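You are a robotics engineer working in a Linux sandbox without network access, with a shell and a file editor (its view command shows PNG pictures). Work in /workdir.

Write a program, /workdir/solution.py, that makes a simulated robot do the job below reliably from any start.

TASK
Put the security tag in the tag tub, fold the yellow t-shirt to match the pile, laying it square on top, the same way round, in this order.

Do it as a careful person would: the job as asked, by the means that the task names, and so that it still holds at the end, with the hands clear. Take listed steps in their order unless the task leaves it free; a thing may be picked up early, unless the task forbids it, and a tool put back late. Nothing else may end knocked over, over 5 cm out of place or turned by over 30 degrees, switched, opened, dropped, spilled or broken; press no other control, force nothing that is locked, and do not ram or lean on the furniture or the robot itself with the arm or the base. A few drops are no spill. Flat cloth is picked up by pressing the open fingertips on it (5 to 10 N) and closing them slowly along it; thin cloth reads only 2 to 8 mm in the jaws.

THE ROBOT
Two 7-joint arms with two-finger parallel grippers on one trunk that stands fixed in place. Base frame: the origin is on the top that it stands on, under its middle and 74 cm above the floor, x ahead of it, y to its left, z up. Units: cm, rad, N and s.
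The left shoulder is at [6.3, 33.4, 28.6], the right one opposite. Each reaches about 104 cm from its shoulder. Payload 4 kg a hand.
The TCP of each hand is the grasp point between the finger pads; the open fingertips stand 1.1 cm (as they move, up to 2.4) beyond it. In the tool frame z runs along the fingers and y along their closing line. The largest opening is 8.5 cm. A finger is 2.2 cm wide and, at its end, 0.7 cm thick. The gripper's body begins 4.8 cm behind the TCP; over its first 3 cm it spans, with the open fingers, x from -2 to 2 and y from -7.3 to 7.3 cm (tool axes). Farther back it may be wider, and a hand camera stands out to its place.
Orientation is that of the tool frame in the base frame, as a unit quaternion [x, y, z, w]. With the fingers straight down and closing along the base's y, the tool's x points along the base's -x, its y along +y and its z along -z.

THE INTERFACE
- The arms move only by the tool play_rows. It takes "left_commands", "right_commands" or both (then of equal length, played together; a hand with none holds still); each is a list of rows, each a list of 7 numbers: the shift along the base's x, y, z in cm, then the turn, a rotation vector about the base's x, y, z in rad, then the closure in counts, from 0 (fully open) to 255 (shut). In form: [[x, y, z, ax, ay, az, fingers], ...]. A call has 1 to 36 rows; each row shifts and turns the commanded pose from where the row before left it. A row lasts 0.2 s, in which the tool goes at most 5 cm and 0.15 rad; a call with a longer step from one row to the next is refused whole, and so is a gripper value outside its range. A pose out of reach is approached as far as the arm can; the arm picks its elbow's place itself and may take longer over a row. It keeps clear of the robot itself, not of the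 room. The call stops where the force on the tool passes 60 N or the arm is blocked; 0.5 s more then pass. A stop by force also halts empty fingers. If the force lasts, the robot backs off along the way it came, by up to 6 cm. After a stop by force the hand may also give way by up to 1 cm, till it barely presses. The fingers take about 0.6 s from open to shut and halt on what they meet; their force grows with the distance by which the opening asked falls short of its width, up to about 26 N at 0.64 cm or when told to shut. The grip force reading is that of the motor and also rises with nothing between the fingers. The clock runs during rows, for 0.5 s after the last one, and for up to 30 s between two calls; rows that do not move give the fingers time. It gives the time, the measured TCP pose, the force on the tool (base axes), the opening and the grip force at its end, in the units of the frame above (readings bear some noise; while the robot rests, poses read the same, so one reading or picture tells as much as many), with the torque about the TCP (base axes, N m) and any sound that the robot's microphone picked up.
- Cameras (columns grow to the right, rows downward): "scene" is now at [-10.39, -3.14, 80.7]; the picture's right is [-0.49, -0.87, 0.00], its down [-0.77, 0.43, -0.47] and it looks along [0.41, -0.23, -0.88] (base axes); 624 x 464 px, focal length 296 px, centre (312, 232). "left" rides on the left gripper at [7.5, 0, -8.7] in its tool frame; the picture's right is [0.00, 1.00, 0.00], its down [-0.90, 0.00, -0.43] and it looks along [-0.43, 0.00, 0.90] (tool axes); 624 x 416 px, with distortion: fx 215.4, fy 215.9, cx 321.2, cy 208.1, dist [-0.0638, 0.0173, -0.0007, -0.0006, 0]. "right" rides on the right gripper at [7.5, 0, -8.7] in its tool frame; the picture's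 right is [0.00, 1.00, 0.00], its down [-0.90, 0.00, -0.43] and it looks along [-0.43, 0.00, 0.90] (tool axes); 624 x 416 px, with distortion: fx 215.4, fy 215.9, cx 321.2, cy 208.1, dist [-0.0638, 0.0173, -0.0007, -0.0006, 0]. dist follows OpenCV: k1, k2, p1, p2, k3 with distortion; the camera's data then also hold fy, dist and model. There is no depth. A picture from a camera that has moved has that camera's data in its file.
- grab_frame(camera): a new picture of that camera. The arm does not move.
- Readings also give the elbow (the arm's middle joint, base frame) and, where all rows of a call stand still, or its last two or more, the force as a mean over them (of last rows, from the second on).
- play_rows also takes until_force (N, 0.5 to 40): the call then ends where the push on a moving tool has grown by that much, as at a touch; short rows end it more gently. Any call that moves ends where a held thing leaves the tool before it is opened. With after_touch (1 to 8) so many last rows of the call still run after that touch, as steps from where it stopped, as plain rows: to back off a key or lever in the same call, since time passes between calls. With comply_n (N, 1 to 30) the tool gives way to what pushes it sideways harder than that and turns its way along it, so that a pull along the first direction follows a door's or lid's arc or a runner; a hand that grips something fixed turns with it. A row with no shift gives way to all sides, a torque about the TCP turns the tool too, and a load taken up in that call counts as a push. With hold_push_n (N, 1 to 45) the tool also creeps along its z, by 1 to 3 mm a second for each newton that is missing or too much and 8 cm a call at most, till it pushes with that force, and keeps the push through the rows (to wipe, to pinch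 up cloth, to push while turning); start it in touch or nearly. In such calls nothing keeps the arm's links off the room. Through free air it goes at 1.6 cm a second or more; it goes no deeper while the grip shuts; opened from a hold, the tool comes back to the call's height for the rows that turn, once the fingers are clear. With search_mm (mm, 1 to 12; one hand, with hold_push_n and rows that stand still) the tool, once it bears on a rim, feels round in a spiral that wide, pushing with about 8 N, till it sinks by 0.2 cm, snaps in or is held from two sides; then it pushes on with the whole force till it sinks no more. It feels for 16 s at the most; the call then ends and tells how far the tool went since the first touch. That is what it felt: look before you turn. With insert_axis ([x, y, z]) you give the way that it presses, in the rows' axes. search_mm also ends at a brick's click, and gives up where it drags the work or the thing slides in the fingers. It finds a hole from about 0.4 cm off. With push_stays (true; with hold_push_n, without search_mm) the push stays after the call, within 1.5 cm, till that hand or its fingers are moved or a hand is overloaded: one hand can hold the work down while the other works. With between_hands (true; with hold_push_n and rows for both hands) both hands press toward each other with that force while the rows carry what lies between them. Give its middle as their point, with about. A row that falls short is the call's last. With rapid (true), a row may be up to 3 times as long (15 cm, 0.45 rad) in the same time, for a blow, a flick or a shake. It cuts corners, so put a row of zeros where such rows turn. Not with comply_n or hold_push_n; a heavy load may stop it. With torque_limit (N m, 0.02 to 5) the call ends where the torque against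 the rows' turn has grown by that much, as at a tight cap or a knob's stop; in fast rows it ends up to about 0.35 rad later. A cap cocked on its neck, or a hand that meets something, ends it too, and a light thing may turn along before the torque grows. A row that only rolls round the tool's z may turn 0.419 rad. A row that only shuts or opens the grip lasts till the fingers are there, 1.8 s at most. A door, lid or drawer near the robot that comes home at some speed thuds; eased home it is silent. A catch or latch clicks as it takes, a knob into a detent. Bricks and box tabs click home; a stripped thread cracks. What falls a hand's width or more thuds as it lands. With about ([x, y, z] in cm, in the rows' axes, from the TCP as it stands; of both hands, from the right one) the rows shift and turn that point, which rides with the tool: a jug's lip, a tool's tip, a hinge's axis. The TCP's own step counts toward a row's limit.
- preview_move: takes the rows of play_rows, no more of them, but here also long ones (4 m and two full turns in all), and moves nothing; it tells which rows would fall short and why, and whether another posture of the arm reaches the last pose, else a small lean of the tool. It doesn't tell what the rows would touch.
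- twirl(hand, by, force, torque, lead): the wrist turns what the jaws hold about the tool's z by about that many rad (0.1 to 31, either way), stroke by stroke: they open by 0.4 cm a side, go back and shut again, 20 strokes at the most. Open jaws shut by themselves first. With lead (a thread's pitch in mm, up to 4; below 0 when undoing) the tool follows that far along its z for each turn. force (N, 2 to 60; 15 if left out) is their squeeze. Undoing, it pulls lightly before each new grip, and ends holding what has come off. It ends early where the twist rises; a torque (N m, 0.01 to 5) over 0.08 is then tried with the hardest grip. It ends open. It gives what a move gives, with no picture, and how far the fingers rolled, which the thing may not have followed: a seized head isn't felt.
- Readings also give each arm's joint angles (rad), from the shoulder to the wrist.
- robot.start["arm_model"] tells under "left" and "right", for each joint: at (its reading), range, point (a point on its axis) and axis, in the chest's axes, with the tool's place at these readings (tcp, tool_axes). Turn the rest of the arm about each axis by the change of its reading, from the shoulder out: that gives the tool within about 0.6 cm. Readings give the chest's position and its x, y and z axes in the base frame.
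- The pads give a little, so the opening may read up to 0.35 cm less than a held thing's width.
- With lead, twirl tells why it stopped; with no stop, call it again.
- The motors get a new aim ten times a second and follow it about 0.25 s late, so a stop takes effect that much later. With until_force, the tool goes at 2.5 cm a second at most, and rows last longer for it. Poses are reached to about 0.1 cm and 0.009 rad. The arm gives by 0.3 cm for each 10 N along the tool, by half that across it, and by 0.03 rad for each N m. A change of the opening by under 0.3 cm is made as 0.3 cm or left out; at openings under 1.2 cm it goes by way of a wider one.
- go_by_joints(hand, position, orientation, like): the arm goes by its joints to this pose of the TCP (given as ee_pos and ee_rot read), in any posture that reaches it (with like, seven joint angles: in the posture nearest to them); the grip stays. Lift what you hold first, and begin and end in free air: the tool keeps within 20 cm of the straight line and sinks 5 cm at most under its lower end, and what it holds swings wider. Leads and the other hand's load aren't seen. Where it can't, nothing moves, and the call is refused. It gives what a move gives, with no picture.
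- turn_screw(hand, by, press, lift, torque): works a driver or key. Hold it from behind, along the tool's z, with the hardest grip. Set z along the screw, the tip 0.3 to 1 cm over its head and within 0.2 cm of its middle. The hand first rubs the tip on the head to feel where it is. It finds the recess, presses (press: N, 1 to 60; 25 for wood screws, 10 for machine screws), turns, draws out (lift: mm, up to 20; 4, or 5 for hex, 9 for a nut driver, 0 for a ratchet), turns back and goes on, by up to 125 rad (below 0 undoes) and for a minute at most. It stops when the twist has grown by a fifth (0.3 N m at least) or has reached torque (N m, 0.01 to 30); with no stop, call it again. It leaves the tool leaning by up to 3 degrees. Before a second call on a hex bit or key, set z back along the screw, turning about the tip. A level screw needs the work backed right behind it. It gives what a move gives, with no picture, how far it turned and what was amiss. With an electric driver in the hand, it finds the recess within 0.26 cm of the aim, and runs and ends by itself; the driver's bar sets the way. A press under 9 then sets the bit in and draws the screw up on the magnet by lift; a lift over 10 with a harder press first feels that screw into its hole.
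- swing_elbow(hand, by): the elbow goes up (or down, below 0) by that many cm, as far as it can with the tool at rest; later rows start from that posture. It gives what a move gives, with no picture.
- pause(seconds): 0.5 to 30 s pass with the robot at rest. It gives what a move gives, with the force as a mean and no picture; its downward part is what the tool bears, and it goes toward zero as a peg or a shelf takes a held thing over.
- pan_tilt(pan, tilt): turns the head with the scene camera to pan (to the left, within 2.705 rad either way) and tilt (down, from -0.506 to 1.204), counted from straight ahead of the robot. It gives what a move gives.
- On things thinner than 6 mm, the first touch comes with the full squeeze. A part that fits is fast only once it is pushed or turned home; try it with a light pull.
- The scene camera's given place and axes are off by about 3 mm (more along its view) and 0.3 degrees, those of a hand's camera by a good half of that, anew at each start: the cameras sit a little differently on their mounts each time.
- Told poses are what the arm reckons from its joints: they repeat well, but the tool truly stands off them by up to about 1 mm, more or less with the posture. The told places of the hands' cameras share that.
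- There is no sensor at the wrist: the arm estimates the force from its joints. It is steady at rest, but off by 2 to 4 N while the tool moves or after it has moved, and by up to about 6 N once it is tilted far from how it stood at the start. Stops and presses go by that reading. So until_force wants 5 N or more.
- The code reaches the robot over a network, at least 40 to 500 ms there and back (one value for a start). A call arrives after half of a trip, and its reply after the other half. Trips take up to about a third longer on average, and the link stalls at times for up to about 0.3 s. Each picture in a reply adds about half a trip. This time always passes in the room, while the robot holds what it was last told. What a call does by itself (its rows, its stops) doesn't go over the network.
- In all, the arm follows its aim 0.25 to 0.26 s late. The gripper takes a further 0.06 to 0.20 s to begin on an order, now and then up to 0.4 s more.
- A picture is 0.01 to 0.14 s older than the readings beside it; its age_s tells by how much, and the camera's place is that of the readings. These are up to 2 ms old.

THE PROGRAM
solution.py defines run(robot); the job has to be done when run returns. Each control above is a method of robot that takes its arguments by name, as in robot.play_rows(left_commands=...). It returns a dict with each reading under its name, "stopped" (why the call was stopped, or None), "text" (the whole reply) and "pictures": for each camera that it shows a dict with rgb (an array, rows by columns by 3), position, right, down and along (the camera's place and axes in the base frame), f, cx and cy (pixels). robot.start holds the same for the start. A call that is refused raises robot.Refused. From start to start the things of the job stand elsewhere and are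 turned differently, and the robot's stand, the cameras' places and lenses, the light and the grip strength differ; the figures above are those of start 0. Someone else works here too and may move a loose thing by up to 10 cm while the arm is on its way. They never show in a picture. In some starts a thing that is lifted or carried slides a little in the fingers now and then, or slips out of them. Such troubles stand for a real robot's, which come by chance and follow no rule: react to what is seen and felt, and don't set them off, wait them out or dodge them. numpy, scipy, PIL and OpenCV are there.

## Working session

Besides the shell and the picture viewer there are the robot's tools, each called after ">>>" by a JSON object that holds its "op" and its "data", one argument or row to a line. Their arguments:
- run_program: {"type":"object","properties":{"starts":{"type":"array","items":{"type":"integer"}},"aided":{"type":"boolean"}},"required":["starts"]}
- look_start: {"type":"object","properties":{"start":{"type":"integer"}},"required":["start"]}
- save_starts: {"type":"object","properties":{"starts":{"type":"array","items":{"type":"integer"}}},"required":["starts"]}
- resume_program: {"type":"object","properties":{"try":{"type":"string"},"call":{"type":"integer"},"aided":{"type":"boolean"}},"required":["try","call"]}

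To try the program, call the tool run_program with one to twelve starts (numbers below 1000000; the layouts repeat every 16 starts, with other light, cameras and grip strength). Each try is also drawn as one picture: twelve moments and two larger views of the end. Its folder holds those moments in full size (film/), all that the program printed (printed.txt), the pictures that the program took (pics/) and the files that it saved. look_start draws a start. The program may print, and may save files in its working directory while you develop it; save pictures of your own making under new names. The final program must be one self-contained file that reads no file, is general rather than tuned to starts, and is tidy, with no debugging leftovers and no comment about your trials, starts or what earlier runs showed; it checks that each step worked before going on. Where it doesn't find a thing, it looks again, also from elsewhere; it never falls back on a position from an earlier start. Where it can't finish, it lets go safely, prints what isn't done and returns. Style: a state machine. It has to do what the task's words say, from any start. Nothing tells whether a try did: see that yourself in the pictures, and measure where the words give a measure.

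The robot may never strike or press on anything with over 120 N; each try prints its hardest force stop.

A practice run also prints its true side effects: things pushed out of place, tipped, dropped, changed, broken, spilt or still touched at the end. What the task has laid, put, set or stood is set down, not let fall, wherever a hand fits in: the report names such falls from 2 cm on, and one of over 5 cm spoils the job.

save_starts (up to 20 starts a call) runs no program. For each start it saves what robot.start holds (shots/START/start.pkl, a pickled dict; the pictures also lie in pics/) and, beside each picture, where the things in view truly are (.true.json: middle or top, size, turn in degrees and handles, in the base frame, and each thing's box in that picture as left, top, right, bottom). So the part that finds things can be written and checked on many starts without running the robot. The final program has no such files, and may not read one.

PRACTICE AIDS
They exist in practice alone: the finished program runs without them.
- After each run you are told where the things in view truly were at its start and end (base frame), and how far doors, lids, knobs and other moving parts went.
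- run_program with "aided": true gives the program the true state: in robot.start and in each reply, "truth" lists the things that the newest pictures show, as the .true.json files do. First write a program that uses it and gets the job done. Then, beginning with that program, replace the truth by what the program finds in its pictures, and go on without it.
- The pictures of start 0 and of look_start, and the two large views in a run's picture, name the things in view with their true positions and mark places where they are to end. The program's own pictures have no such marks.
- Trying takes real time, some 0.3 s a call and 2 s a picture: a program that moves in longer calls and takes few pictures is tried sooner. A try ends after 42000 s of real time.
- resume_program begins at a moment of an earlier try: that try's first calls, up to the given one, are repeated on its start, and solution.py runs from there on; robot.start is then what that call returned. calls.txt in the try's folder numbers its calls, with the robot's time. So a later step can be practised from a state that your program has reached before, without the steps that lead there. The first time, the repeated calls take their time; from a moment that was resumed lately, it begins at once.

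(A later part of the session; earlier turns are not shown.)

```bash
cd /workdir; cat src/c_job.py
```

```text
# ---------------------------------------------------------------- the job

class Job:
    """A state machine: each state does one step, checks it and names the next state."""

    TRIES = 5                   # of any one state
    RESTART = {'take_tag': 'survey', 'place_tag': 'survey', 'take_other_sleeve': 'take_sleeve', 'spread': 'take_sleeve',
               'lay_flat': 'take_sleeve', 'hang': 'take_sleeve', 'lay_on_pile': 'take_sleeve'}
    LANE = 22.0                 # room that the spread shirt needs to either side
    CUFF = 19.5                 # from the shirt's middle to a pinch on its stretched sleeve
    FOLD = 8.7                  # from the shirt's middle to its folded side
    SLEEVE_LEVEL = 6.0          # how far below the collar a folded sleeve is put down
    HOLD = 5.2                  # from the shirt's middle to a pinch on its shoulder
    BITE = 5.0                  # how deep that pinch reaches
    SPLAY = (26.0, 18.0)        # outward lean of the far and the near hand in it
    ROLL = 10.0                 # further outward lean that closes the hanging flaps
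    HEM_AT = 7.0                # where the hem is put down, from the pile's middle toward its collar
    COLLAR_AT = 8.0             # where the shoulder pinches are put down

    def __init__(self, robot):
        self.robot, self.arms = robot, Arms(robot)
        self.tries = Counter()
        self.tag = self.tub = self.pile = self.home = self.lane_y = None
        self.scene_shifts = []
        self.head_tag = self.head_tub = self.tag_hand = None
        self.decoys = np.zeros(CELLS.shape[:2], bool)
        self.setbacks = Counter()
        self.tag_done = self.shirt_done = False

    def run(self):
        state = 'survey'
        while state:
            self.tries[state] += 1
            if self.tries[state] > self.TRIES:
                state = self.give_up(state)
                continue
            try:
                state = getattr(self, state)()
            except (Trouble, self.robot.Refused) as trouble:
                print(f'{state}: {trouble}')
                state = self.recover(state)
        self.report()

    # -------- helpers

    def scene(self, height=0.5):
        """The head camera's view, shifted to agree with the hand cameras."""
        picture = dict(self.arms.call('grab_frame', camera='scene')['pictures']['scene'])
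        if self.scene_shifts:
            picture['position'] = np.array(picture['position']) + (*np.mean(self.scene_shifts, 0), 0)
        return View(picture, height)

    def compare(self, from_head, from_hand):
        if from_head and from_head.misfit < 0.7 and norm(from_hand.centre - from_head.centre) < 1.8:
            self.scene_shifts.append(from_hand.centre - from_head.centre)

    def park(self, *hands):
        """Takes empty hands out of the camera's way, to the sides."""
        self.arms.travel({hand: To((40, 58 * SIDE[hand], 28), yaw=195 if hand == 'left' else 165, lean=(0, 0))
                          for hand in hands or HANDS})

    def look_at(self, hand, spot, height=0.0, distance=40.0):
        """The view of a hand's camera onto a spot, past the fingers, from the side away from the shoulder."""
        bearing = np.clip(heading(spot - SHOULDER[hand][:2]), -55, 55)
        leans = -np.array([0, 5, -5, 10, -10, 15, -20, 20, -30, 25, 30, 35, 40])[:, None] * unit(bearing)
        tips = np.array([*spot, height]) - orientation(bearing + 180, leans).apply(
            CAMERA + distance * np.array([-0.21, 0, 0.98]))
        best = np.argmin([strain(hand, tip, lean[None], roomy=True)[0] for tip, lean in zip(tips, leans)])
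        self.arms.travel({hand: To(tips[best], yaw=bearing + 180, lean=leans[best])})
        return self.arms.look(hand, height)

    def pinch(self, grips, opening=5.0):
        """Presses the open fingertips on the cloth and shuts them along it. grips: hand -> (xy, yaw, lean)."""
        approach, closing = {}, {}
        for hand, (spot, yaw, wish) in grips.items():
            lean = reachable_lean(hand, (*spot, 0), wish, stiff=yaw + 90)
            axis = finger_axis(lean)
            rest = np.array([*spot, 1.1 * abs(axis[:2] @ unit(yaw)) - 0.05])
            skew = abs(axis[:2] @ unit(yaw + 90))

            def at(width, lift=0.0):
                return rest + axis * shortening(width) + (0, 0, lift + skew * (width / 2 + 0.7))

            approach[hand] = To(at(opening), z=15, yaw=yaw, lean=lean, opening=opening)
            closing[hand] = [To(at(opening, 2.5), lean=lean, exact=True), To(at(opening, 1.0), exact=True),
                             To(at(opening), exact=True)]
            for i, width in enumerate(np.linspace(opening, 0, 6)[1:]):
                wiggle = (*(0.06 * (-1) ** i * unit(yaw)), 0)
                closing[hand].append(To(at(width) + wiggle, opening=width, exact=True))
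            closing[hand].append(To(by=(0, 0, 0.15), exact=True))
        self.arms.travel(approach)
        self.arms.move(closing, least=[1, 1, 2, 1, 1, 1, 1, 1, 2])
        return self.holding(*grips)

    def holding(self, *hands):
        return all(self.arms.state[hand][6] == 255 and self.arms.opening(hand) > 0.09 for hand in hands or HANDS)

    def let_go(self, ways, sweep=1.0):
        """Opens the pinches and lifts the fingers off the cloth. ways: hand -> level way to draw off."""
        self.arms.move({hand: [To(by=(*(0.3 * way), 0.3), opening=2.6, exact=True),
                               To(by=(*(sweep * way), 1.5), exact=True),
                               To(by=(*way, 7), lean=self.arms.lean(hand))] for hand, way in ways.items()},
                       least=[3, 2, 2])

    def lane_spot(self, across, down):
        """A place in the lane, counted from where the collar is to lie."""
        return np.array([self.collar_x, self.lane_y + across]) - down * self.ahead

    def shirt(self, view):
        mask = find_shirt(view, self.pile)
        if mask is None:
            raise Trouble('the shirt is not to be seen')
        return mask

    # -------- finding the things

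    def lookouts(self, first='left'):
        """Views of the table from the hands, one after the other."""
        for x, y in ((20, 55), (18, 15), (36, 30), (4, 55)):
            for hand in (first, OTHER[first]):
                yield self.look_at(hand, np.array([x, y * SIDE[hand]]), distance=46)
                self.park(hand)

    def survey(self):
        """Finds the tag and the tub."""
        self.park()
        self.arms.call('pan_tilt', pan=0.0, tilt=1.15)
        scene = self.scene(0.0)
        self.edge = front_edge(scene, 0.0)
        self.tag = self.head_tag = find_tag(scene, ~self.decoys)
        self.tub = self.head_tub = find_tub(scene)
        if not self.tag and self.tub and tub_holds_tag(scene):
            return 'check_tag'
        views = self.lookouts()
        while not (self.tag and self.tub and self.tub.misfit < 2):
            view = next(views, None)
            if view is None:
                break
            self.tag = self.tag or find_tag(view, ~self.decoys)
            self.tub = best_of([self.tub, find_tub(view)])
        if not self.tub:
            return 'survey'
        self.park()
        return 'take_tag' if self.tag else 'check_tag'

    # -------- the tag

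    def plan_tag(self, hand, about=None):
        """Cost, yaw, lean and opening of the best grip on the tag: by its sides, or else by its ends."""
        plans = []
        for turn, extra, opening in ((0, 0, 5.0), (180, 0, 5.0), (90, 35, 8.2), (270, 35, 8.2)):
            if about is None or abs(wrap(self.tag.yaw + turn - about)) <= 45:
                cost, yaw, lean = plan_grip(hand, (*self.tag.centre, 0.5), [self.tag.yaw + turn],
                                            [(self.tub.centre, 7.0, TUB_SHAPE[1])])
                plans.append((cost + extra, yaw, lean, opening))
        return min(plans, key=lambda plan: plan[0])

    def plan_tub(self, hand):
        return plan_grip(hand, (*self.tub.centre, 1.5), self.tub.yaw + np.arange(0, 360, 45))

    def take_tag(self):
        """Grips the tag low on its sides."""
        hand = self.tag_hand = min(HANDS, key=lambda h: self.plan_tag(h)[0] + self.plan_tub(h)[0] + self.setbacks[h])
        self.setbacks[hand] += 25
        for _ in range(4):
            _, yaw, lean, opening = self.plan_tag(hand)
            self.arms.travel({hand: To(self.tag.centre - 6 * finger_axis(lean)[:2], z=15, yaw=yaw, lean=lean,
                                       opening=opening)})
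            seen = find_tag(self.arms.look(hand), near(self.tag.centre, 14))
            if seen is None:
                self.decoys = near(self.tag.centre, 4)
                return 'survey'
            moved, self.tag = norm(seen.centre - self.tag.centre), seen
            if moved < 2.5:
                break
        self.compare(self.head_tag, self.tag)
        _, yaw, lean, opening = self.plan_tag(hand, self.arms.yaw(hand))
        axis = finger_axis(lean)

        def at(width):
            lowest = 1.1 * abs(axis[:2] @ unit(yaw)) + (width / 2 + 0.7) * abs(axis[:2] @ unit(yaw + 90))
            return np.array([*(self.tag.centre + 0.6 * axis[:2]), 0.25 + lowest]) + axis * shortening(width)

        self.arms.go(hand, To(at(opening) - 3 * axis + (0, 0, 3), yaw=yaw, lean=lean, opening=opening, exact=True),
                     To(at(opening), exact=True), To(at(opening - 1.8), opening=opening - 1.8, exact=True),
                     To(exact=True), To(opening=0, exact=True), To(exact=True), least=[1, 3, 3, 1, 2, 2])
        self.tag_width = self.arms.opening(hand)
        if not 1.2 < self.tag_width < 6.2:
            self.arms.go(hand, To(opening=opening, exact=True), To(z=15), least=[3, 1])
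            return 'survey'
        self.arms.go(hand, To(by=-3 * axis + (0, 0, 3), exact=True), To(z=15))
        return 'place_tag'

    def place_tag(self):
        """Lowers the tag till it touches the tub's bottom, and lets go."""
        hand = self.tag_hand
        for _ in range(4):
            _, yaw, lean = self.plan_tub(hand)
            self.arms.travel({hand: To(self.tub.centre, z=17, yaw=yaw, lean=lean)})
            if self.arms.opening(hand) < 1.0:
                return 'survey'
            seen = find_tub(self.arms.look(hand))
            if seen is None or seen.misfit > 1.5:
                seen = best_of([seen, find_tub(self.look_at(hand, self.tub.centre)), find_tub(self.scene(0.0))])
            if seen is None:
                raise Trouble('the tub is not to be seen')
            moved, self.tub = norm(seen.centre - self.tub.centre), seen
            if moved < 2.5 and norm(self.arms.tip(hand)[:2] - seen.centre) < 3:
                break
        else:
            return 'place_tag'
        self.compare(self.head_tub, self.tub)
        axis = finger_axis(lean)
        tip = np.array([*(self.tub.centre + 2.2 * axis[:2]), 0.8])
        out = axis / axis[2] * (0.5, 0.5, 1)
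        self.arms.go(hand, To(tip + 7 * out, lean=lean, exact=True), To(tip, z=4.0, exact=True))
        self.arms.go(hand, To(tip, exact=True), step=0.5, until_force=7)
        self.arms.go(hand, To(by=(0, 0, 0.3), opening=self.tag_width + 1.4, exact=True),
                     To(by=8 * out, exact=True), To(z=19), least=[4, 3, 1])
        return 'check_tag'

    def check_tag(self):
        """Looks into the tub."""
        hand = self.tag_hand or min(HANDS, key=lambda h: self.plan_tub(h)[0])
        above = norm(self.arms.tip(hand)[:2] - self.tub.centre) < 6
        self.tag_done = ((above and tub_holds_tag(self.arms.look(hand)))
                         or tub_holds_tag(self.look_at(hand, self.tub.centre, distance=32)))
        self.park(hand)
        return 'plan_lane' if self.tag_done else 'survey'

    # -------- the pile

    def look_at_pile(self):
        """Measures the pile from above."""
        for distance in (42, 48, 54):
            seen = find_pile(self.look_at(self.near, self.pile.centre, distance=distance))
            if seen:
                moved, self.pile = norm(seen.centre - self.pile.centre), seen
                if seen.misfit < 0.9 and moved < 6:
                    return
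        raise Trouble('the pile is not to be seen')

    def plan_lane(self):
        """Chooses the strip of table between tub and pile in which the shirt is laid out face down."""
        self.pile = find_pile(self.scene(0.0))
        views = self.lookouts('left' if self.tub.centre[1] < 0 else 'right')
        while not (self.pile and self.pile.misfit < 0.9):
            view = next(views, None)
            if view is None:
                return 'plan_lane'
            self.pile = find_pile(view)
        side = np.sign(self.pile.centre[1] - self.tub.centre[1])
        self.near, self.far = HANDS if side > 0 else HANDS[::-1]
        self.park()
        self.ahead = np.array([-np.sign(unit(self.pile.yaw)[0]), 0.0])
        self.first = 'left' if self.ahead[0] > 0 else 'right'
        self.collar_x = min(self.edge - 2.0, 41.0) if self.ahead[0] > 0 else 29.0
        low = side * self.tub.centre[1] + 7.0 + self.LANE
        high = side * self.pile.centre[1] - 11.0 - self.LANE
        self.lane_y = side * (np.clip(0.0, low, high) if low < high else (low + high) / 2)
        return 'take_sleeve'

    def push_pile(self, way, distance):
        """Slides the pile along one of its own axes, with the open fingertips against its lowest shirt."""
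        if abs(distance) < 0.8:
            return
        hand, way, distance = self.near, way * np.sign(distance), abs(distance)
        half = (PILE_LENGTH if abs(way @ unit(self.pile.yaw)) > 0.7 else PILE_WIDTH) / 2
        touch = self.pile.centre - (half + 0.8) * way
        yaw = easier_yaw(hand, (*(touch + way * distance / 2), 1), heading(way))

        def at(travel, lift=0.0):
            spot = touch + travel * way
            lean = reachable_lean(hand, (*spot, 1), 6 * way, stiff=heading(way))
            sideways = abs(finger_axis(lean)[:2] @ unit(yaw + 90))
            return To((*spot, 0.1 + 3.7 * sideways + lift), yaw=yaw, lean=lean, opening=6.0, exact=True)

        self.arms.travel({hand: at(-4.5, 15)})
        self.arms.go(hand, at(-4.5, 6), at(-3.5))
        travels = np.linspace(-1.5, distance, int(distance // 3) + 2)
        self.arms.go(hand, *(at(travel) for travel in travels), step=1.5)
        self.arms.go(hand, at(distance - 3.5), at(distance - 4.5, 8), To(z=15))
        self.pile.centre = self.pile.centre + distance * way

    def fetch_pile(self):
        """Slides the pile to where both hands reach it, unless it lies there already."""
        self.look_at_pile()
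        if self.home is None:
            self.home = Box(self.pile.centre.copy(), self.pile.yaw, 0.0)
        x, y = self.pile.centre
        side = SIDE[self.near]
        if x < 24 or side * y > 47:
            goal = np.array([30.0, side * min(side * y, max(43.0, side * self.lane_y + 32))])
            along, across = unit(self.pile.yaw), unit(self.pile.yaw + 90)
            for way in (along, across):
                if abs((goal - self.pile.centre) @ way) > 2.5:
                    self.push_pile(way, (goal - self.pile.centre) @ way)
            self.look_at_pile()
        self.park(self.near)
        return 'take_shoulders'

    def return_pile(self):
        """Slides the pile back to where it lay."""
        if self.home and norm(self.home.centre - self.pile.centre) > 2.0:
            for turn in (90, 0):
                way = unit(self.home.yaw + turn)
                self.push_pile(way, (self.home.centre - self.pile.centre) @ way)
            self.look_at(self.near, self.pile.centre, PILE_TOP)
        return 'finish'

    # -------- spreading the shirt

    def take_sleeve(self):
        """Pinches the cuff that sticks out of the heap."""
        hand = self.first
        ends = find_ends(self.shirt(self.scene()))
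        if not ends:
            return 'take_sleeve'
        tip, inward = ends[0]
        spot = tip + 1.2 * unit(inward)
        self.turn = wrap(self.trailing() + 85 - inward)
        wanted = 195 + wrap(2 * (inward + 15 + self.turn - 195)) / 2 - self.turn
        plans = [plan_grip(hand, (*spot, 0.5), [wanted + slack]) for slack in range(-45, 46, 15)]
        _, yaw, lean = min(plans, key=lambda plan: plan[0] + 0.6 * abs(plan[1] - wanted))
        if self.pinch({hand: (spot, yaw, lean)}):
            return 'take_other_sleeve'
        self.let_go({hand: -unit(inward)})
        self.park(hand)
        return 'take_sleeve'

    def trailing(self):
        """The heading from the hand that holds the first sleeve toward the other one."""
        return -90.0 * SIDE[self.first]

    def take_other_sleeve(self):
        """Hangs the shirt by its cuff, trails it on the table and pinches the cuff at the far end."""
        hand, other, side = self.first, OTHER[self.first], SIDE[self.first]
        x, y = 30.0, self.lane_y
        start = self.arms.tip(hand)
        self.arms.go(hand, To(start + (max(18 - start[0], 0) / 2 + 2, 0, 22)),
                     To((x, y - 13 * side, 49.5), yaw=self.arms.yaw(hand) + self.turn, lean=(0, 0)), To(),
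                     least=[5, 7, 5])
        if not self.holding(hand):
            raise Trouble('the sleeve slipped')
        self.arms.go(hand, *(To((x, y + across * side, z)) for across, z in ((-13, 44), (-5, 39.5), (5, 33.5), (17, 22.5))),
                     step=3.5)
        mask = self.shirt(self.scene())
        points = CELLS[mask]
        reach = points @ unit(self.trailing())
        outer = points[reach > reach.max() - 1.5].mean(0)
        inward = heading(CELLS[mask & near(outer, 5.0)].mean(0) - outer)
        spot = outer + 0.8 * unit(inward)
        yaw = easier_yaw(other, (*spot, 0), inward)
        if self.pinch({other: (spot, yaw, (0, 0))}):
            self.turn = wrap(self.trailing() + 180 - inward)
            return 'spread'
        self.let_go({other: -unit(inward)})
        self.park(other)
        self.turn = 0.0
        return 'take_other_sleeve'

    def spread(self):
        """Stretches the shirt between its cuffs and lays it down, hem first."""
        first, second = self.first, OTHER[self.first]
        lifts = {first: 0.0, second: 6.5}

        def both(*points):
            return {hand: [To((*self.lane_spot(SIDE[hand] * half, down), z + share * lifts[hand]), lean=(0, 0))
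                           for down, z, half, share in points] for hand in HANDS}

        paths = both((-1.5, 33.5, 20, 1), (-1.5, 33.5, 20, 1))
        for hand, z, half, turn in ((first, 31, 17, 0.0), (second, 20, 14, self.turn)):
            paths[hand].insert(0, To((31, self.lane_y + SIDE[hand] * half, z), lean=(0, 0)))
            yaw = self.arms.yaw(hand) + (turn if hand == second else -90)
            middle = middle_yaw(hand, paths[hand][1].at, np.zeros(2))
            paths[hand][1].yaw = middle + np.clip(wrap(yaw - middle), -100, 100)
        self.arms.move(paths, step=4, least=[1, 1, 3])
        if not self.holding():
            raise Trouble('a sleeve slipped')
        self.arms.move(both((-0.5, 27.5, 20, 1), (4.5, 23, 20, 1), (13, 18.5, 20, 1), (19, 13, 19, 0.8),
                            (21, 6.5, 16, 0.4), (21.5, 1.5, 14, 0)), step=3.5)
        self.let_go({hand: SIDE[hand] * ACROSS for hand in HANDS}, sweep=0.3)
        self.park()
        return 'take_hem'

    def take_hem(self):
        """Pinches both corners of the hem."""
        points = CELLS[self.shirt(self.scene())]
        corners = {}
        for hand in HANDS:
            score = points @ (self.ahead + 0.8 * SIDE[hand] * ACROSS)
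            corners[hand] = points[score > score.max() - 0.3].mean(0)
        hem = corners['left'] - corners['right']
        if not 25 < norm(hem) < 35:
            return 'take_sleeve'
        along = hem / norm(hem)
        outward = np.array([along[1], -along[0]]) * self.ahead[0]
        self.hem_half = norm(hem) / 2 - 1.3
        grips = {hand: (corners[hand] - 1.4 * SIDE[hand] * along - 0.8 * outward,
                        heading(SIDE[hand] * along), (0, 0)) for hand in HANDS}
        if self.pinch(grips):
            return 'lay_flat'
        self.let_go({hand: outward for hand in HANDS})
        self.park()
        return 'take_hem'

    def lay_flat(self):
        """Hangs the shirt by its hem and lays it face down, collar first; the rest is gathered behind."""
        def both(*points):
            return {hand: [To((*self.lane_spot(SIDE[hand] * self.hem_half, down), z),
                              yaw=180 - 90 * SIDE[hand], lean=-lean * self.ahead)
                           for down, z, lean in points] for hand in HANDS}

        self.arms.move(both((11, 12, 0), (13, 32, 0), (9, 44, 0), (-3, 44, 0), (-3, 44, 0)), step=4,
                       least=[1, 1, 1, 1, 3])
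        if not self.holding():
            raise Trouble('the hem slipped')
        self.arms.move(both((0, 42, 0), (2, 40.5, 0), (22, 20.5, 8), (26.5, 12.5, 20), (23, 7, 20), (26, 2, 20)),
                       step=[1.8, 1.8, 1.8, 3, 3, 3])
        self.let_go({hand: SIDE[hand] * 0.1 * ACROSS for hand in HANDS})
        self.park()
        return 'fold_sides'

    # -------- folding

    def fold_over(self, hand, outline, reach, level, makes_way=None):
        """Carries a pinch that is `reach` from the shirt's middle over to make the side fold."""
        side = SIDE[hand]
        start = self.arms.tip(hand)
        end = np.array([*outline.spot(side * (2 * self.FOLD + 1.1 - reach), level), 2.0])
        rise = 0.72 * (reach - self.FOLD)
        lean = 25 * side * ACROSS
        paths = {hand: [To(start + share * (end - start) + (0, 0, height * rise), lean=share * lean)
                        for share, height in ((0.12, 0.55), (0.35, 0.92), (0.6, 0.95), (0.85, 0.5), (1, 0))]}
        if makes_way:
            paths[makes_way] = [To(lean=share * lean) for share in (0.3, 0.6, 0.9)]
        self.arms.move(paths, step=3)
        self.let_go({hand: -0.5 * side * ACROSS})

    def fold_sides(self):
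        """Draws both sleeves out and folds each side over the back."""
        outline = Outline(self.shirt(self.scene()), self.ahead)
        cuffs = {hand: outline.extreme(SIDE[hand], 3, 17, slant=0.35) for hand in HANDS}
        grips = {hand: (outline.spot(SIDE[hand] * (out - 0.7), down + 1.0), 180, (0, 0))
                 for hand, (out, down) in cuffs.items()}
        if not self.pinch(grips, opening=4.0):
            self.let_go({hand: SIDE[hand] * ACROSS for hand in HANDS})
            self.park()
            return 'fold_sides'
        self.arms.move({hand: [To((*outline.spot(SIDE[hand] * self.CUFF, 8.0), 2.0), lean=(0, 0))] for hand in HANDS},
                       step=1.5, least=3)
        self.fold_over(self.near, outline, self.CUFF, self.SLEEVE_LEVEL, makes_way=self.far)
        self.park(self.near)
        self.fold_over(self.far, outline, self.CUFF, self.SLEEVE_LEVEL)
        self.park(self.far)
        return 'fetch_pile'

    def splay(self, hand, across, more=0.0):
        """The lean with which a hand keeps clear of the other one beside it."""
        return -SIDE[hand] * across * (self.SPLAY[hand == self.near] + more)

    def take_shoulders(self):
        """Pinches each shoulder together with the flap that lies on it."""
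        outline = Outline(self.shirt(self.scene()), self.ahead)
        self.hold_yaw = 180 + 90 * SIDE[self.near]
        grips = {}
        for hand in HANDS:
            across = SIDE[hand] * self.HOLD
            spot = outline.spot(across, (self.BITE - 1.2) / 2)
            grips[hand] = (spot, self.hold_yaw, self.splay(hand, ACROSS))
        if self.pinch(grips, opening=self.BITE + 1.2):
            return 'hang'
        self.let_go({hand: self.ahead for hand in HANDS})
        self.park()
        return 'take_shoulders'

    def carry(self, points, **settings):
        """Moves both shoulder pinches together. points: (middle, z, way across, further outward lean)."""
        self.arms.move({hand: [To((*(middle + SIDE[hand] * (self.HOLD + 0.1) * across), z),
                                  yaw=self.hold_yaw + wrap(heading(across) - 90), lean=self.splay(hand, across, more))
                               for middle, z, across, more in points] for hand in HANDS}, **settings)

    def hang(self):
        """Lifts the shirt by its shoulders till it hangs free."""
        middle = (self.arms.tip('left') + self.arms.tip('right'))[:2] / 2
        self.carry([(middle - down * self.ahead, z, ACROSS, share * self.ROLL) for down, z, share in
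                    ((2, 8, 0.3), (7, 20, 1), (10, 34, 1), (8, 47, 1), (8, 47, 1))], step=4, least=[1, 1, 1, 1, 3])
        if not self.holding():
            raise Trouble('a shoulder slipped')
        return 'lay_on_pile'

    def lay_on_pile(self):
        """Lays the lower half on the pile and turns the upper half over on it."""
        collar = unit(self.pile.yaw)
        across = unit(self.pile.yaw + 90) * np.sign(collar[0])
        middle = (self.arms.tip('left') + self.arms.tip('right'))[:2] / 2

        def over(*points):
            return [(self.pile.centre + along * collar, PILE_TOP + z, across, self.ROLL) for along, z in points]

        start = over((self.HEM_AT, 41))[0]
        self.carry([((middle + start[0]) / 2 + (4, 0), 47.5, ACROSS, self.ROLL), start, start], step=3.5,
                   least=[1, 1, 5])
        hem = self.HEM_AT
        self.carry(over((hem - 1, 38), (hem - 4, 35), (hem - 10, 29.5), (hem - 16, 24), (hem - 17.5, 21.5)), step=2.2)
        end = self.COLLAR_AT
        self.carry(over((end - 15, 19.5), (end - 10, 16), (end - 4.5, 10), (end - 1, 4.8), (end, 2.8)), step=2.2)
        self.let_go({hand: collar for hand in HANDS})
        self.arms.move({hand: [To(by=(*(6 * SIDE[hand] * across), 6))] for hand in HANDS})
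        self.park(self.far)
        return 'inspect'

    def inspect(self):
        """Measures the folded shirt from above."""
        self.look_at(self.near, self.pile.centre, PILE_TOP + 1.5, distance=34)
        self.shirt_done = True
        return 'return_pile'

    # -------- ending

    def put_down(self):
        """Lowers whatever the hands hold onto the table and lets go."""
        full = [hand for hand in HANDS if self.holding(hand)]
        try:
            if full:
                y = 0.0 if self.lane_y is None else self.lane_y
                high = {hand: self.arms.tip(hand)[2] > 12 for hand in full}
                self.arms.move({hand: [To((30, y + 10 * SIDE[hand] * (len(full) - 1)) if high[hand] else None),
                                       To(z=2.0, lean=(0, 0))] for hand in full}, step=3)
        finally:
            self.arms.move({hand: [To(opening=5.0, exact=True), To(by=(0, 0, 5), exact=True)] for hand in HANDS},
                           least=[3, 1])
        self.park()

    def recover(self, state):
        """Puts down what is held and names the state with which to begin again."""
        if state == 'place_tag' and self.holding(self.tag_hand):
            return state
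        try:
            self.put_down()
        except (Trouble, self.robot.Refused) as trouble:
            print(f'putting down: {trouble}')
        return self.RESTART.get(state, state)

    def give_up(self, state):
        print(f'{state}: no success in {self.TRIES} tries')
        if state == 'finish':
            return None
        self.recover('finish')
        return 'finish' if state == 'return_pile' else 'return_pile'

    def finish(self):
        self.park()

    def report(self):
        if not self.tag_done:
            print('Not done: the tag is not in the tub.')
        if not self.shirt_done:
            print('Not done: the shirt does not lie neatly folded on the pile.')


def run(robot):
    Job(robot).run()
```

```bash
cd /workdir; cat dev/spy.py dev/d1.py dev/mkvar.py dev/mock.py; cat stage.py hangv.py; cat dev/d2.py | cut -c1-600; ls runs | tail -30; ls runs/$(ls runs | tail -1)
```

```text
# ======================= development only =======================
import time as _time, builtins as _b
def print(*a, **k):
    with open('log.txt', 'a') as f: _b.print(*a, **k, file=f)
class Spy:
    def __init__(s, robot):
        s.r = robot; s.start = robot.start; s.Refused = robot.Refused; s.n = 0; s.seen = {}; s.truth = {}; s.job = None; s.state = ''
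        s.show(robot.start)
    def show(s, rep):
        boxes = []
        for th in rep.get('truth') or []:
            if 'own_corners' in th:
                txt = f"hem {th['own_corners'][:2]} slv {th['own_corners'][2:]} neck {th['neck']} top {th['top_z']} open {th['lies_open']}"; key = 'shirt'; s.truth['shirt'] = th
            elif 'folded' in th['name']: boxes.append(th); continue
            elif 'centre' in th and 'tag' in th['name']: txt = f"{th['centre']} {th['yaw']} tilt {th.get('tilt')}"; key = th['name']
            else: continue
            if s.seen.get(key) != txt: print('     ', key, txt)
            s.seen[key] = txt
        if boxes:
            boxes.sort(key=lambda t: -t['centre'][2]); txt = ' '.join(f"{t['centre'][:2]}{t['yaw']+90:.0f}" for t in boxes); s.truth['pile'] = boxes
            if s.seen.get('pile') != txt: print('      pile', txt)
            s.seen['pile'] = txt
    def __getattr__(s, name):
        f = getattr(s.r, name)
        def call(**kw):
            t = _time.time(); s.n += 1
            try: rep = f(**kw)
            except s.Refused as e:
                print(f'#{s.n} REFUSED {name} {e}'); raise
            txt = []
            for h in HANDS:
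                rows = kw.get(h+'_commands')
                if rows or kw.get('hand') == h:
                    yaw, lean = yaw_and_lean(Rotation.from_quat(rep[h+'_ee_rot'])); p = np.array(rep[h+'_ee_pos'])+TIP*finger_axis(lean)
                    err = ''
                    if rows:
                        e = norm(np.array(s.last[h+'_ee_pos'])+np.array(rows)[:, :3].sum(0)-rep[h+'_ee_pos']); err = f' n{len(rows)}'+(f' ERR{e:.1f}' if e > 0.7 else '')
                    txt.append(f"{h[0]} {np.round(p,1).tolist()} {yaw%360:.0f} {np.round(lean).astype(int).tolist()} F{norm(rep[h+'_force']):.0f} w{rep[h+'_grip_width']} q{np.round(rep[h+'_joint angles'],1).tolist()}{err}".replace(', ', ','))
            print(f"#{s.n} t={rep.get('t')} real={_time.time()-t:.0f}", name if name != 'play_rows' else '', kw.get('camera', ''), *txt)
            if rep.get('stopped') or 'ERR' in ''.join(txt): print('      TEXT', str(rep.get('stopped')), ' | '.join(l for l in str(rep.get('text')).split('\n') if not l.startswith(('left_', 'right_', 't:', 'chest', 'head')))[:300])
            s.last = {**s.last, **rep}; s.show(rep)
            if name == 'grab_frame':
                import pickle
                p = rep['pictures'][kw['camera']]; tag = f"p{s.n:03d}_{s.state}"
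                pickle.dump({**p, 'truth': rep.get('truth'), 'shift': np.mean(s.job.scene_shifts, 0) if s.job.scene_shifts and kw['camera'] == 'scene' else np.zeros(2), 'pile': s.job.pile and (s.job.pile.centre.copy(), s.job.pile.yaw), 'tips': {h: s.job.arms.tip(h) for h in HANDS}}, open(tag+'.pkl', 'wb'))
            return rep
        return call
STATES = [n for n, f in vars(Job).items() if callable(f) and f.__code__.co_argcount == 1 and n not in ('run', 'report', 'trailing', 'holding', 'park', 'look_at_pile', 'put_down')]
def spied(robot, cls, **params):
    spy = Spy(robot); spy.last = dict(robot.start); job = cls(spy); spy.job = job
    for k, v in params.items(): setattr(job, k, v)
    print('PARAMS', params)
    for n in STATES:
        def wrapped(f=getattr(job, n), n=n):
            spy.state = n; print('==', n); return f()
        setattr(job, n, wrapped)
    try: job.run()
    except Exception:
        import traceback; print('CRASH', traceback.format_exc())
    return job
class Dev(Job):
    TRIES = 3
    def give_up(s, state):
        if not s.tag_done and s.tub and state in ('survey', 'take_tag', 'place_tag', 'check_tag'):
            print('TAG GIVEN UP'); s.recover('finish'); s.tag_done = True; return 'plan_lane'
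        return Job.give_up(s, state)
    def fold_over(s, hand, *a, **k):
        if hand == s.far: s.scene()
        Job.fold_over(s, hand, *a, **k)
    def carry(s, *a, **k):
        Job.carry(s, *a, **k); s.scene()
def variant(robot, table):
    f = robot.start['pictures']['scene']['f']
    return table[min(table, key=lambda k: abs(k-f))]
class Dry(Job):
    fake = False
    def holding(s, *hands): return True if s.fake else Job.holding(s, *hands)
    def take_other_sleeve(s):
        s.fake = True
        return Job.take_other_sleeve(s)
    def shirt(s, view):
        if not s.fake: return Job.shirt(s, view)
        st = s.robot.state; sd = SIDE[s.first]
        if st == 'take_other_sleeve': P = [(26, s.lane_y-sd*17), (34, s.lane_y-sd*17), (34, s.lane_y+sd*10), (26, s.lane_y+sd*10)]
        else:
            half = {'take_hem': [(15.5, 1), (15.5, 22)], 'fold_sides': [(5.5, 0), (14, 8), (19, 8.5), (19, 17), (15.5, 17), (15.5, 26)], 'take_shoulders': [(5.5, 0), (8.7, 2), (8.7, 26)]}[st]
            P = [s.lane_spot(*q) for q in half]+[s.lane_spot(-q[0], q[1]) for q in half[::-1]]
        m = np.zeros(CELLS.shape[:2], np.uint8); cv2.fillPoly(m, [np.round((np.array(P)-CELLS[0,0])/CELL).astype(np.int32)[:, ::-1]], 1)
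        return m > 0
def run(robot): spied(robot, Dry)
# usage: mkvar.py name "start:dict(...)" ... ; writes a table keyed by scene focal length
import sys, pickle
def table(pairs):
    out = {}
    for s, d in pairs:
        f = pickle.load(open(f'/workdir/shots/{s}/start.pkl','rb'))['pictures']['scene']['f']
        assert all(abs(f-g) > 1e-4 for g in out), s
        out[float(f)] = d
    return out
import sys, pickle, json, glob, numpy as np, os
from scipy.spatial.transform import Rotation as Rot
sys.path.insert(0,'/workdir')
import solution as S
class Mock:
    class Refused(Exception): pass
    def __init__(s, k):
        s.start = pickle.load(open(f'/workdir/shots/{k}/start.pkl','rb'))
        s.st = dict(s.start); s.t = 0; s.wound = {h: S.Arms(s).yaw(h) for h in S.HANDS}
    def rep(s): return {**s.st, 't': round(s.t,1), 'stopped': None, 'text': ''}
    def play_rows(s, left_commands=None, right_commands=None, **kw):
        n = len(left_commands or right_commands); assert 1 <= n <= 36
        worst = 99; notes = set()
        for i in range(n):
            for h, rows in (('left', left_commands), ('right', right_commands)):
                if not rows: continue
                assert len(rows) == n
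                r = rows[i]; assert np.linalg.norm(r[:3]) <= 5.0001 and np.linalg.norm(r[3:6]) <= .15, r
                s.st[h+'_ee_pos'] = list(np.array(s.st[h+'_ee_pos'])+r[:3])
                s.st[h+'_ee_rot'] = (Rot.from_rotvec(r[3:6])*Rot.from_quat(s.st[h+'_ee_rot'])).as_quat()
                s.st[h+'_grip_width'] = (2.0 if 'tag' in getattr(s, 'spy').state else 0.3) if r[6] > 230 else 5
                yaw, lean = S.yaw_and_lean(Rot.from_quat(s.st[h+'_ee_rot'])); tip = np.array(s.st[h+'_ee_pos'])+2.4*S.finger_axis(lean)
                s.wound[h] += S.wrap(yaw-s.wound[h]); d = s.wound[h]-S.middle_yaw(h, tip, lean)
                q = list(s.st[h+'_joint angles']); q[6] = -S.SIDE[h]*np.radians(d); s.st[h+'_joint angles'] = q
                if abs(d) > 128: notes.add(f'YAW {h} {round(d/10)*10}')
                if np.hypot(*lean) > 50: notes.add(f'LEAN {h} {round(np.hypot(*lean)/10)*10}')
                st = S.strain(h, tip, lean[None])[0]
                if st > 1.5: notes.add(f'STRAIN {h} {round(st/2)*2}')
            def balls(h):
                R = Rot.from_quat(s.st[h+'_ee_rot']); p = np.array(s.st[h+'_ee_pos'])
                B = np.array([[0,0,0,2.5],[0,3.5,-6,3],[0,-3.5,-6,3],[0,0,-11,4.5],[7.5,0,-9,2.5],[-6,0,-10,2],[0,0,-18,4.7],[5.5,0,-18,3.5],[0,0,-25,4.7],[0,0,-31,5.5]])
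                return p+R.apply(B[:,:3]), B[:,3]
            (a, ra), (c, rc) = balls('left'), balls('right')
            worst = min(worst, (np.linalg.norm(a[:,None]-c[None],axis=2)-ra[:,None]-rc[None]).min())
        if worst < 1.5: notes.add(f'CLEARANCE {worst:.1f}')
        if notes: S.print('   NOTE', s.spy.state, *sorted(notes))
        for h in ('left','right'): s.st[h+'_ee_pos'] = np.round(s.st[h+'_ee_pos'],3).tolist()
        s.t += n*.2+.5
        return s.rep()
    def go_by_joints(s, **k): return s.rep()
    def grab_frame(s, camera):
        return {**s.rep(), 'pictures': {camera: s.start['pictures']['scene']}}
    def pan_tilt(s, **k): return s.rep()
    def pause(s, seconds): s.t += seconds; return s.rep()

if __name__ == '__main__':
    os.chdir('/workdir'); import t_see; os.makedirs('/tmp/mock', exist_ok=True); os.chdir('/tmp/mock')
    S.tub_holds_tag = lambda v: v.eye[2] < 999 and S.JOB.tries['place_tag'] > 0
    S.find_pile = lambda v: S.Box(S.JOB.pile.centre.copy(), PY, 0.3) if S.JOB.pile else S.Box(np.array(PC), PY, 0.3)
    ji = S.Job.__init__
    def jh(self, r): ji(self, r); S.JOB = self
    S.Job.__init__ = jh
    S.find_tag = lambda v, w=None: S.Box(np.array(G['tag']['centre'][:2]), G['tag']['yaw'], 0.3)
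    S.find_tub = lambda v: S.Box(np.array(TUB[k][:2]), TUB[k][2], 0.3)
    S.front_edge = lambda v, y: 62 if k in (2,3,4,9,11,14) else 42
    from t_see import truth_of
    TUB = {0:(27.6,-39.1,2),1:(22.4,-28.5,173),2:(19.3,26.7,119),3:(17.8,21,15),4:(19.9,19.1,-90),5:(10.1,-19.1,90),6:(10.1,-19.1,90),7:(15.1,-19.1,90),8:(10.1,-19.1,90),9:(19.9,19.1,-90),10:(24.7,-52.8,-5),11:(19.9,19.1,-90)}
    PILE = {0:(27,25,174),1:(9.9,51.8,166),2:(25.8,-51.8,-14),3:(22,-51,0),4:(11.6,-57.5,2),5:(14,52,170),6:(17.3,52,178),7:(22,63,193),8:(18,57,180),9:(25,-58,18),10:(25.7,10.6,177),11:(9,-52,-4),12:(25.3,58.6,180),13:(6.2,59,180),14:(28.7,-44.5,0),15:(13,58,180)}
    init = S.Spy.__init__
    def hook(self, robot): init(self, robot); robot.spy = self
    S.Spy.__init__ = hook
    for k in map(int, sys.argv[1:]):
        open('log.txt','w').close()
        G = truth_of(sum((json.load(open(f))['things'] for f in glob.glob(f'/workdir/shots/{k}/pics/*.true.json')), [])); PC, PY = PILE[k][:2], PILE[k][2]
        if k not in TUB: TUB[k] = (*G['tub']['centre'][:2], G['tub']['yaw']) if 'tub' in G else (10.1,-19.1,90)
        m = Mock(k); S.run(m)
        L = open('log.txt').read().split('\n'); os.system(f'cp log.txt log{k}.txt')
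        print('=====', k, 't', round(m.t), ' '.join(l[3:] for l in L if l.startswith('== ')))
        crash = False
        for i, l in enumerate(L):
            crash |= l.startswith('CRASH')
            if crash: print(l)
            elif l.startswith('   NOTE'): print(l, '|', next((x for x in L[i:] if x.startswith('#')), '')[:150])
# usage: stage.py run state nth [cols size half z] [starts...] : ortho crops centred on the shirt, collar up
import sys,pickle,glob,numpy as np,cv2
from cam import *
def tile(f,size,half,z,centre=None):
    p=pickle.load(open(f,'rb')); T=[t for t in (p.get('truth') or []) if 'own_corners' in t]
    p=dict(p); p['position']=np.array(p['position'])+[*p.get('shift',(0,0)),0]
    c=centre if centre is not None else np.array(T[0]['centre'][:2]) if T else np.array([28,0.])
    s=size/2/half; x0,x1,y0,y1=c[0]-half,c[0]+half,c[1]-half,c[1]+half
    im=cv2.resize(ortho(p,x0,x1,y0,y1,s,z),(size,size))[:,:,::-1].copy()
    for k in range(int(np.ceil(x0/5)),int(x1/5)+1):
        for l in range(int(np.ceil(y0/5)),int(y1/5)+1): cv2.circle(im,(int((y1-l*5)*s),int((x1-k*5)*s)),1,(255,255,255),-1)
    for t in T:
        for i,q in enumerate(t['own_corners']+[t['neck']]):
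            q=(int((y1-q[1])*s),int((x1-q[0])*s)); cv2.circle(im,q,2,(255,0,0),-1); cv2.putText(im,str(i),q,0,.45,(255,0,0),1)
    cv2.putText(im,f.split('/')[-2][4:]+' '+f.split('/')[-1][:-4],(4,14),0,0.45,(0,0,255),1)
    return im
def sheet(ims,cols):
    while len(ims)%cols: ims.append(ims[0]*0)
    cv2.imwrite('/workdir/v/m.png',np.vstack([np.hstack(ims[i:i+cols]) for i in range(0,len(ims),cols)]))
if __name__=='__main__':
    run,spec=sys.argv[1],sys.argv[2].split(','); cols,size,half,z=map(float,sys.argv[3:7])
    dirs=[f'runs/{run}_start{s}' for s in sys.argv[7:]] or sorted(glob.glob(f'runs/{run}_*'),key=lambda d:int(d.split('start')[1]))
    ims=[]
    for d in dirs:
        for sp in spec:
            st,n=sp.split(':'); fs=sorted(glob.glob(f'{d}/p*_{st}.pkl'))
            try: f=fs[int(n)]
            except IndexError: ims.append(np.zeros((int(size),int(size),3),np.uint8)); continue
            c=None
            if st in ('inspect','return_pile'): c=pickle.load(open(f,'rb'))['pile'][0]
            ims.append(tile(f,int(size),half,z,c))
    sheet(ims,int(cols))
# usage: hangv.py run spec cols size half starts : perspective crops round the shirt
import sys,pickle,glob,numpy as np,cv2
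from cam import *
from stage import sheet
def tile(f,size,half):
    p=pickle.load(open(f,'rb')); T=[t for t in (p.get('truth') or []) if 'own_corners' in t]
    P=np.array(T[0]['centre'],float) if T else np.array([*p['pile'][0],7.])
    c=project(p,P); r=half*p['f']/np.linalg.norm(P-p['position'])
    M=np.array([[size/2/r,0,size/2-c[0]*size/2/r],[0,size/2/r,size/2-c[1]*size/2/r]])
    im=cv2.warpAffine(p['rgb'][:,:,::-1],M,(size,size),flags=cv2.INTER_CUBIC)
    for t in T:
        for i,q in enumerate(t['own_corners']+[t['neck']]):
            q=project(p,q)-.5; q=tuple(int(x) for x in M@[*q,1]); cv2.circle(im,q,2,(255,0,0),-1); cv2.putText(im,str(i),q,0,.45,(255,0,0),1)
    cv2.putText(im,f.split('/')[-2][4:]+' '+f.split('/')[-1][:-4],(4,14),0,0.45,(0,0,255),1); return im
if __name__=='__main__':
    run,spec=sys.argv[1],sys.argv[2].split(','); cols,size,half=map(float,sys.argv[3:6])
    dirs=[f'runs/{run}_start{s}' for s in sys.argv[6:]] or sorted(glob.glob(f'runs/{run}_*'),key=lambda d:int(d.split('start')[1]))
    ims=[]
    for d in dirs:
        for sp in spec:
            st,n=sp.split(':'); fs=sorted(glob.glob(f'{d}/p*_{st}.pkl'))
            try: ims.append(tile(fs[int(n)],int(size),half))
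            except IndexError: ims.append(np.zeros((int(size),int(size),3),np.uint8))
    sheet(ims,int(cols))
TABLE = {313.5: {}, 319.6: {'FOLD': 8.0, 'SLEEVE_LEVEL': 4.0, 'BITE': 6.0}, 280.8: {'SLEEVE_LEVEL': 8.0, 'BITE': 7.0, 'ROLL': 0.0}, 270.3: {'FOLD': 8.0, 'HOLD': 6.2, 'ROLL': 20.0}, 295.2: {}, 295.0: {'FOLD': 8.0, 'SLEEVE_LEVEL': 4.0, 'BITE': 6.0}, 275.9: {'SLEEVE_LEVEL': 8.0, 'BITE': 7.0, 'ROLL': 0.0}, 294.5: {'FOLD': 8.0, 'HOLD': 6.2, 'ROLL': 20.0}, 238.8: {}, 294.0: {'FOLD': 8.0, 'SLEEVE_LEVEL': 4.0, 'BITE': 6.0}, 250.1: {'SLEEVE_LEVEL': 8.0, 'BITE': 7.0, 'ROLL': 0.0}, 313.7: {'FOLD': 8.0, 'HOLD': 6.2, 'ROLL': 20.0}}
def run(robot): spied(robot, Dev, **variant(robot, TABLE))
012_start190
012_start28
012_start30
012_start60
012_start62
013_start14
014_start0
014_start1
014_start10
014_start11
014_start2
014_start3
014_start4
014_start5
014_start6
014_start7
014_start8
014_start9
015_start1
015_start10
015_start11
015_start12
015_start13
015_start2
015_start4
015_start5
015_start6
015_start7
015_start8
015_start9
calls.txt
film
film.png
log.txt
p003_survey.pkl
p005_take_tag.pkl
p009_place_tag.pkl
p013_check_tag.pkl
p015_plan_lane.pkl
p017_plan_lane.pkl
p019_take_sleeve.pkl
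p024_take_other_sleeve.pkl
p031_take_hem.pkl
p038_fold_sides.pkl
p045_fold_sides.pkl
p050_fetch_pile.pkl
p060_fetch_pile.pkl
p062_take_shoulders.pkl
p066_hang.pkl
p070_take_sleeve.pkl
p078_take_sleeve.pkl
p083_take_other_sleeve.pkl
p098_return_pile.pkl
pics
printed.txt
solution.py
```

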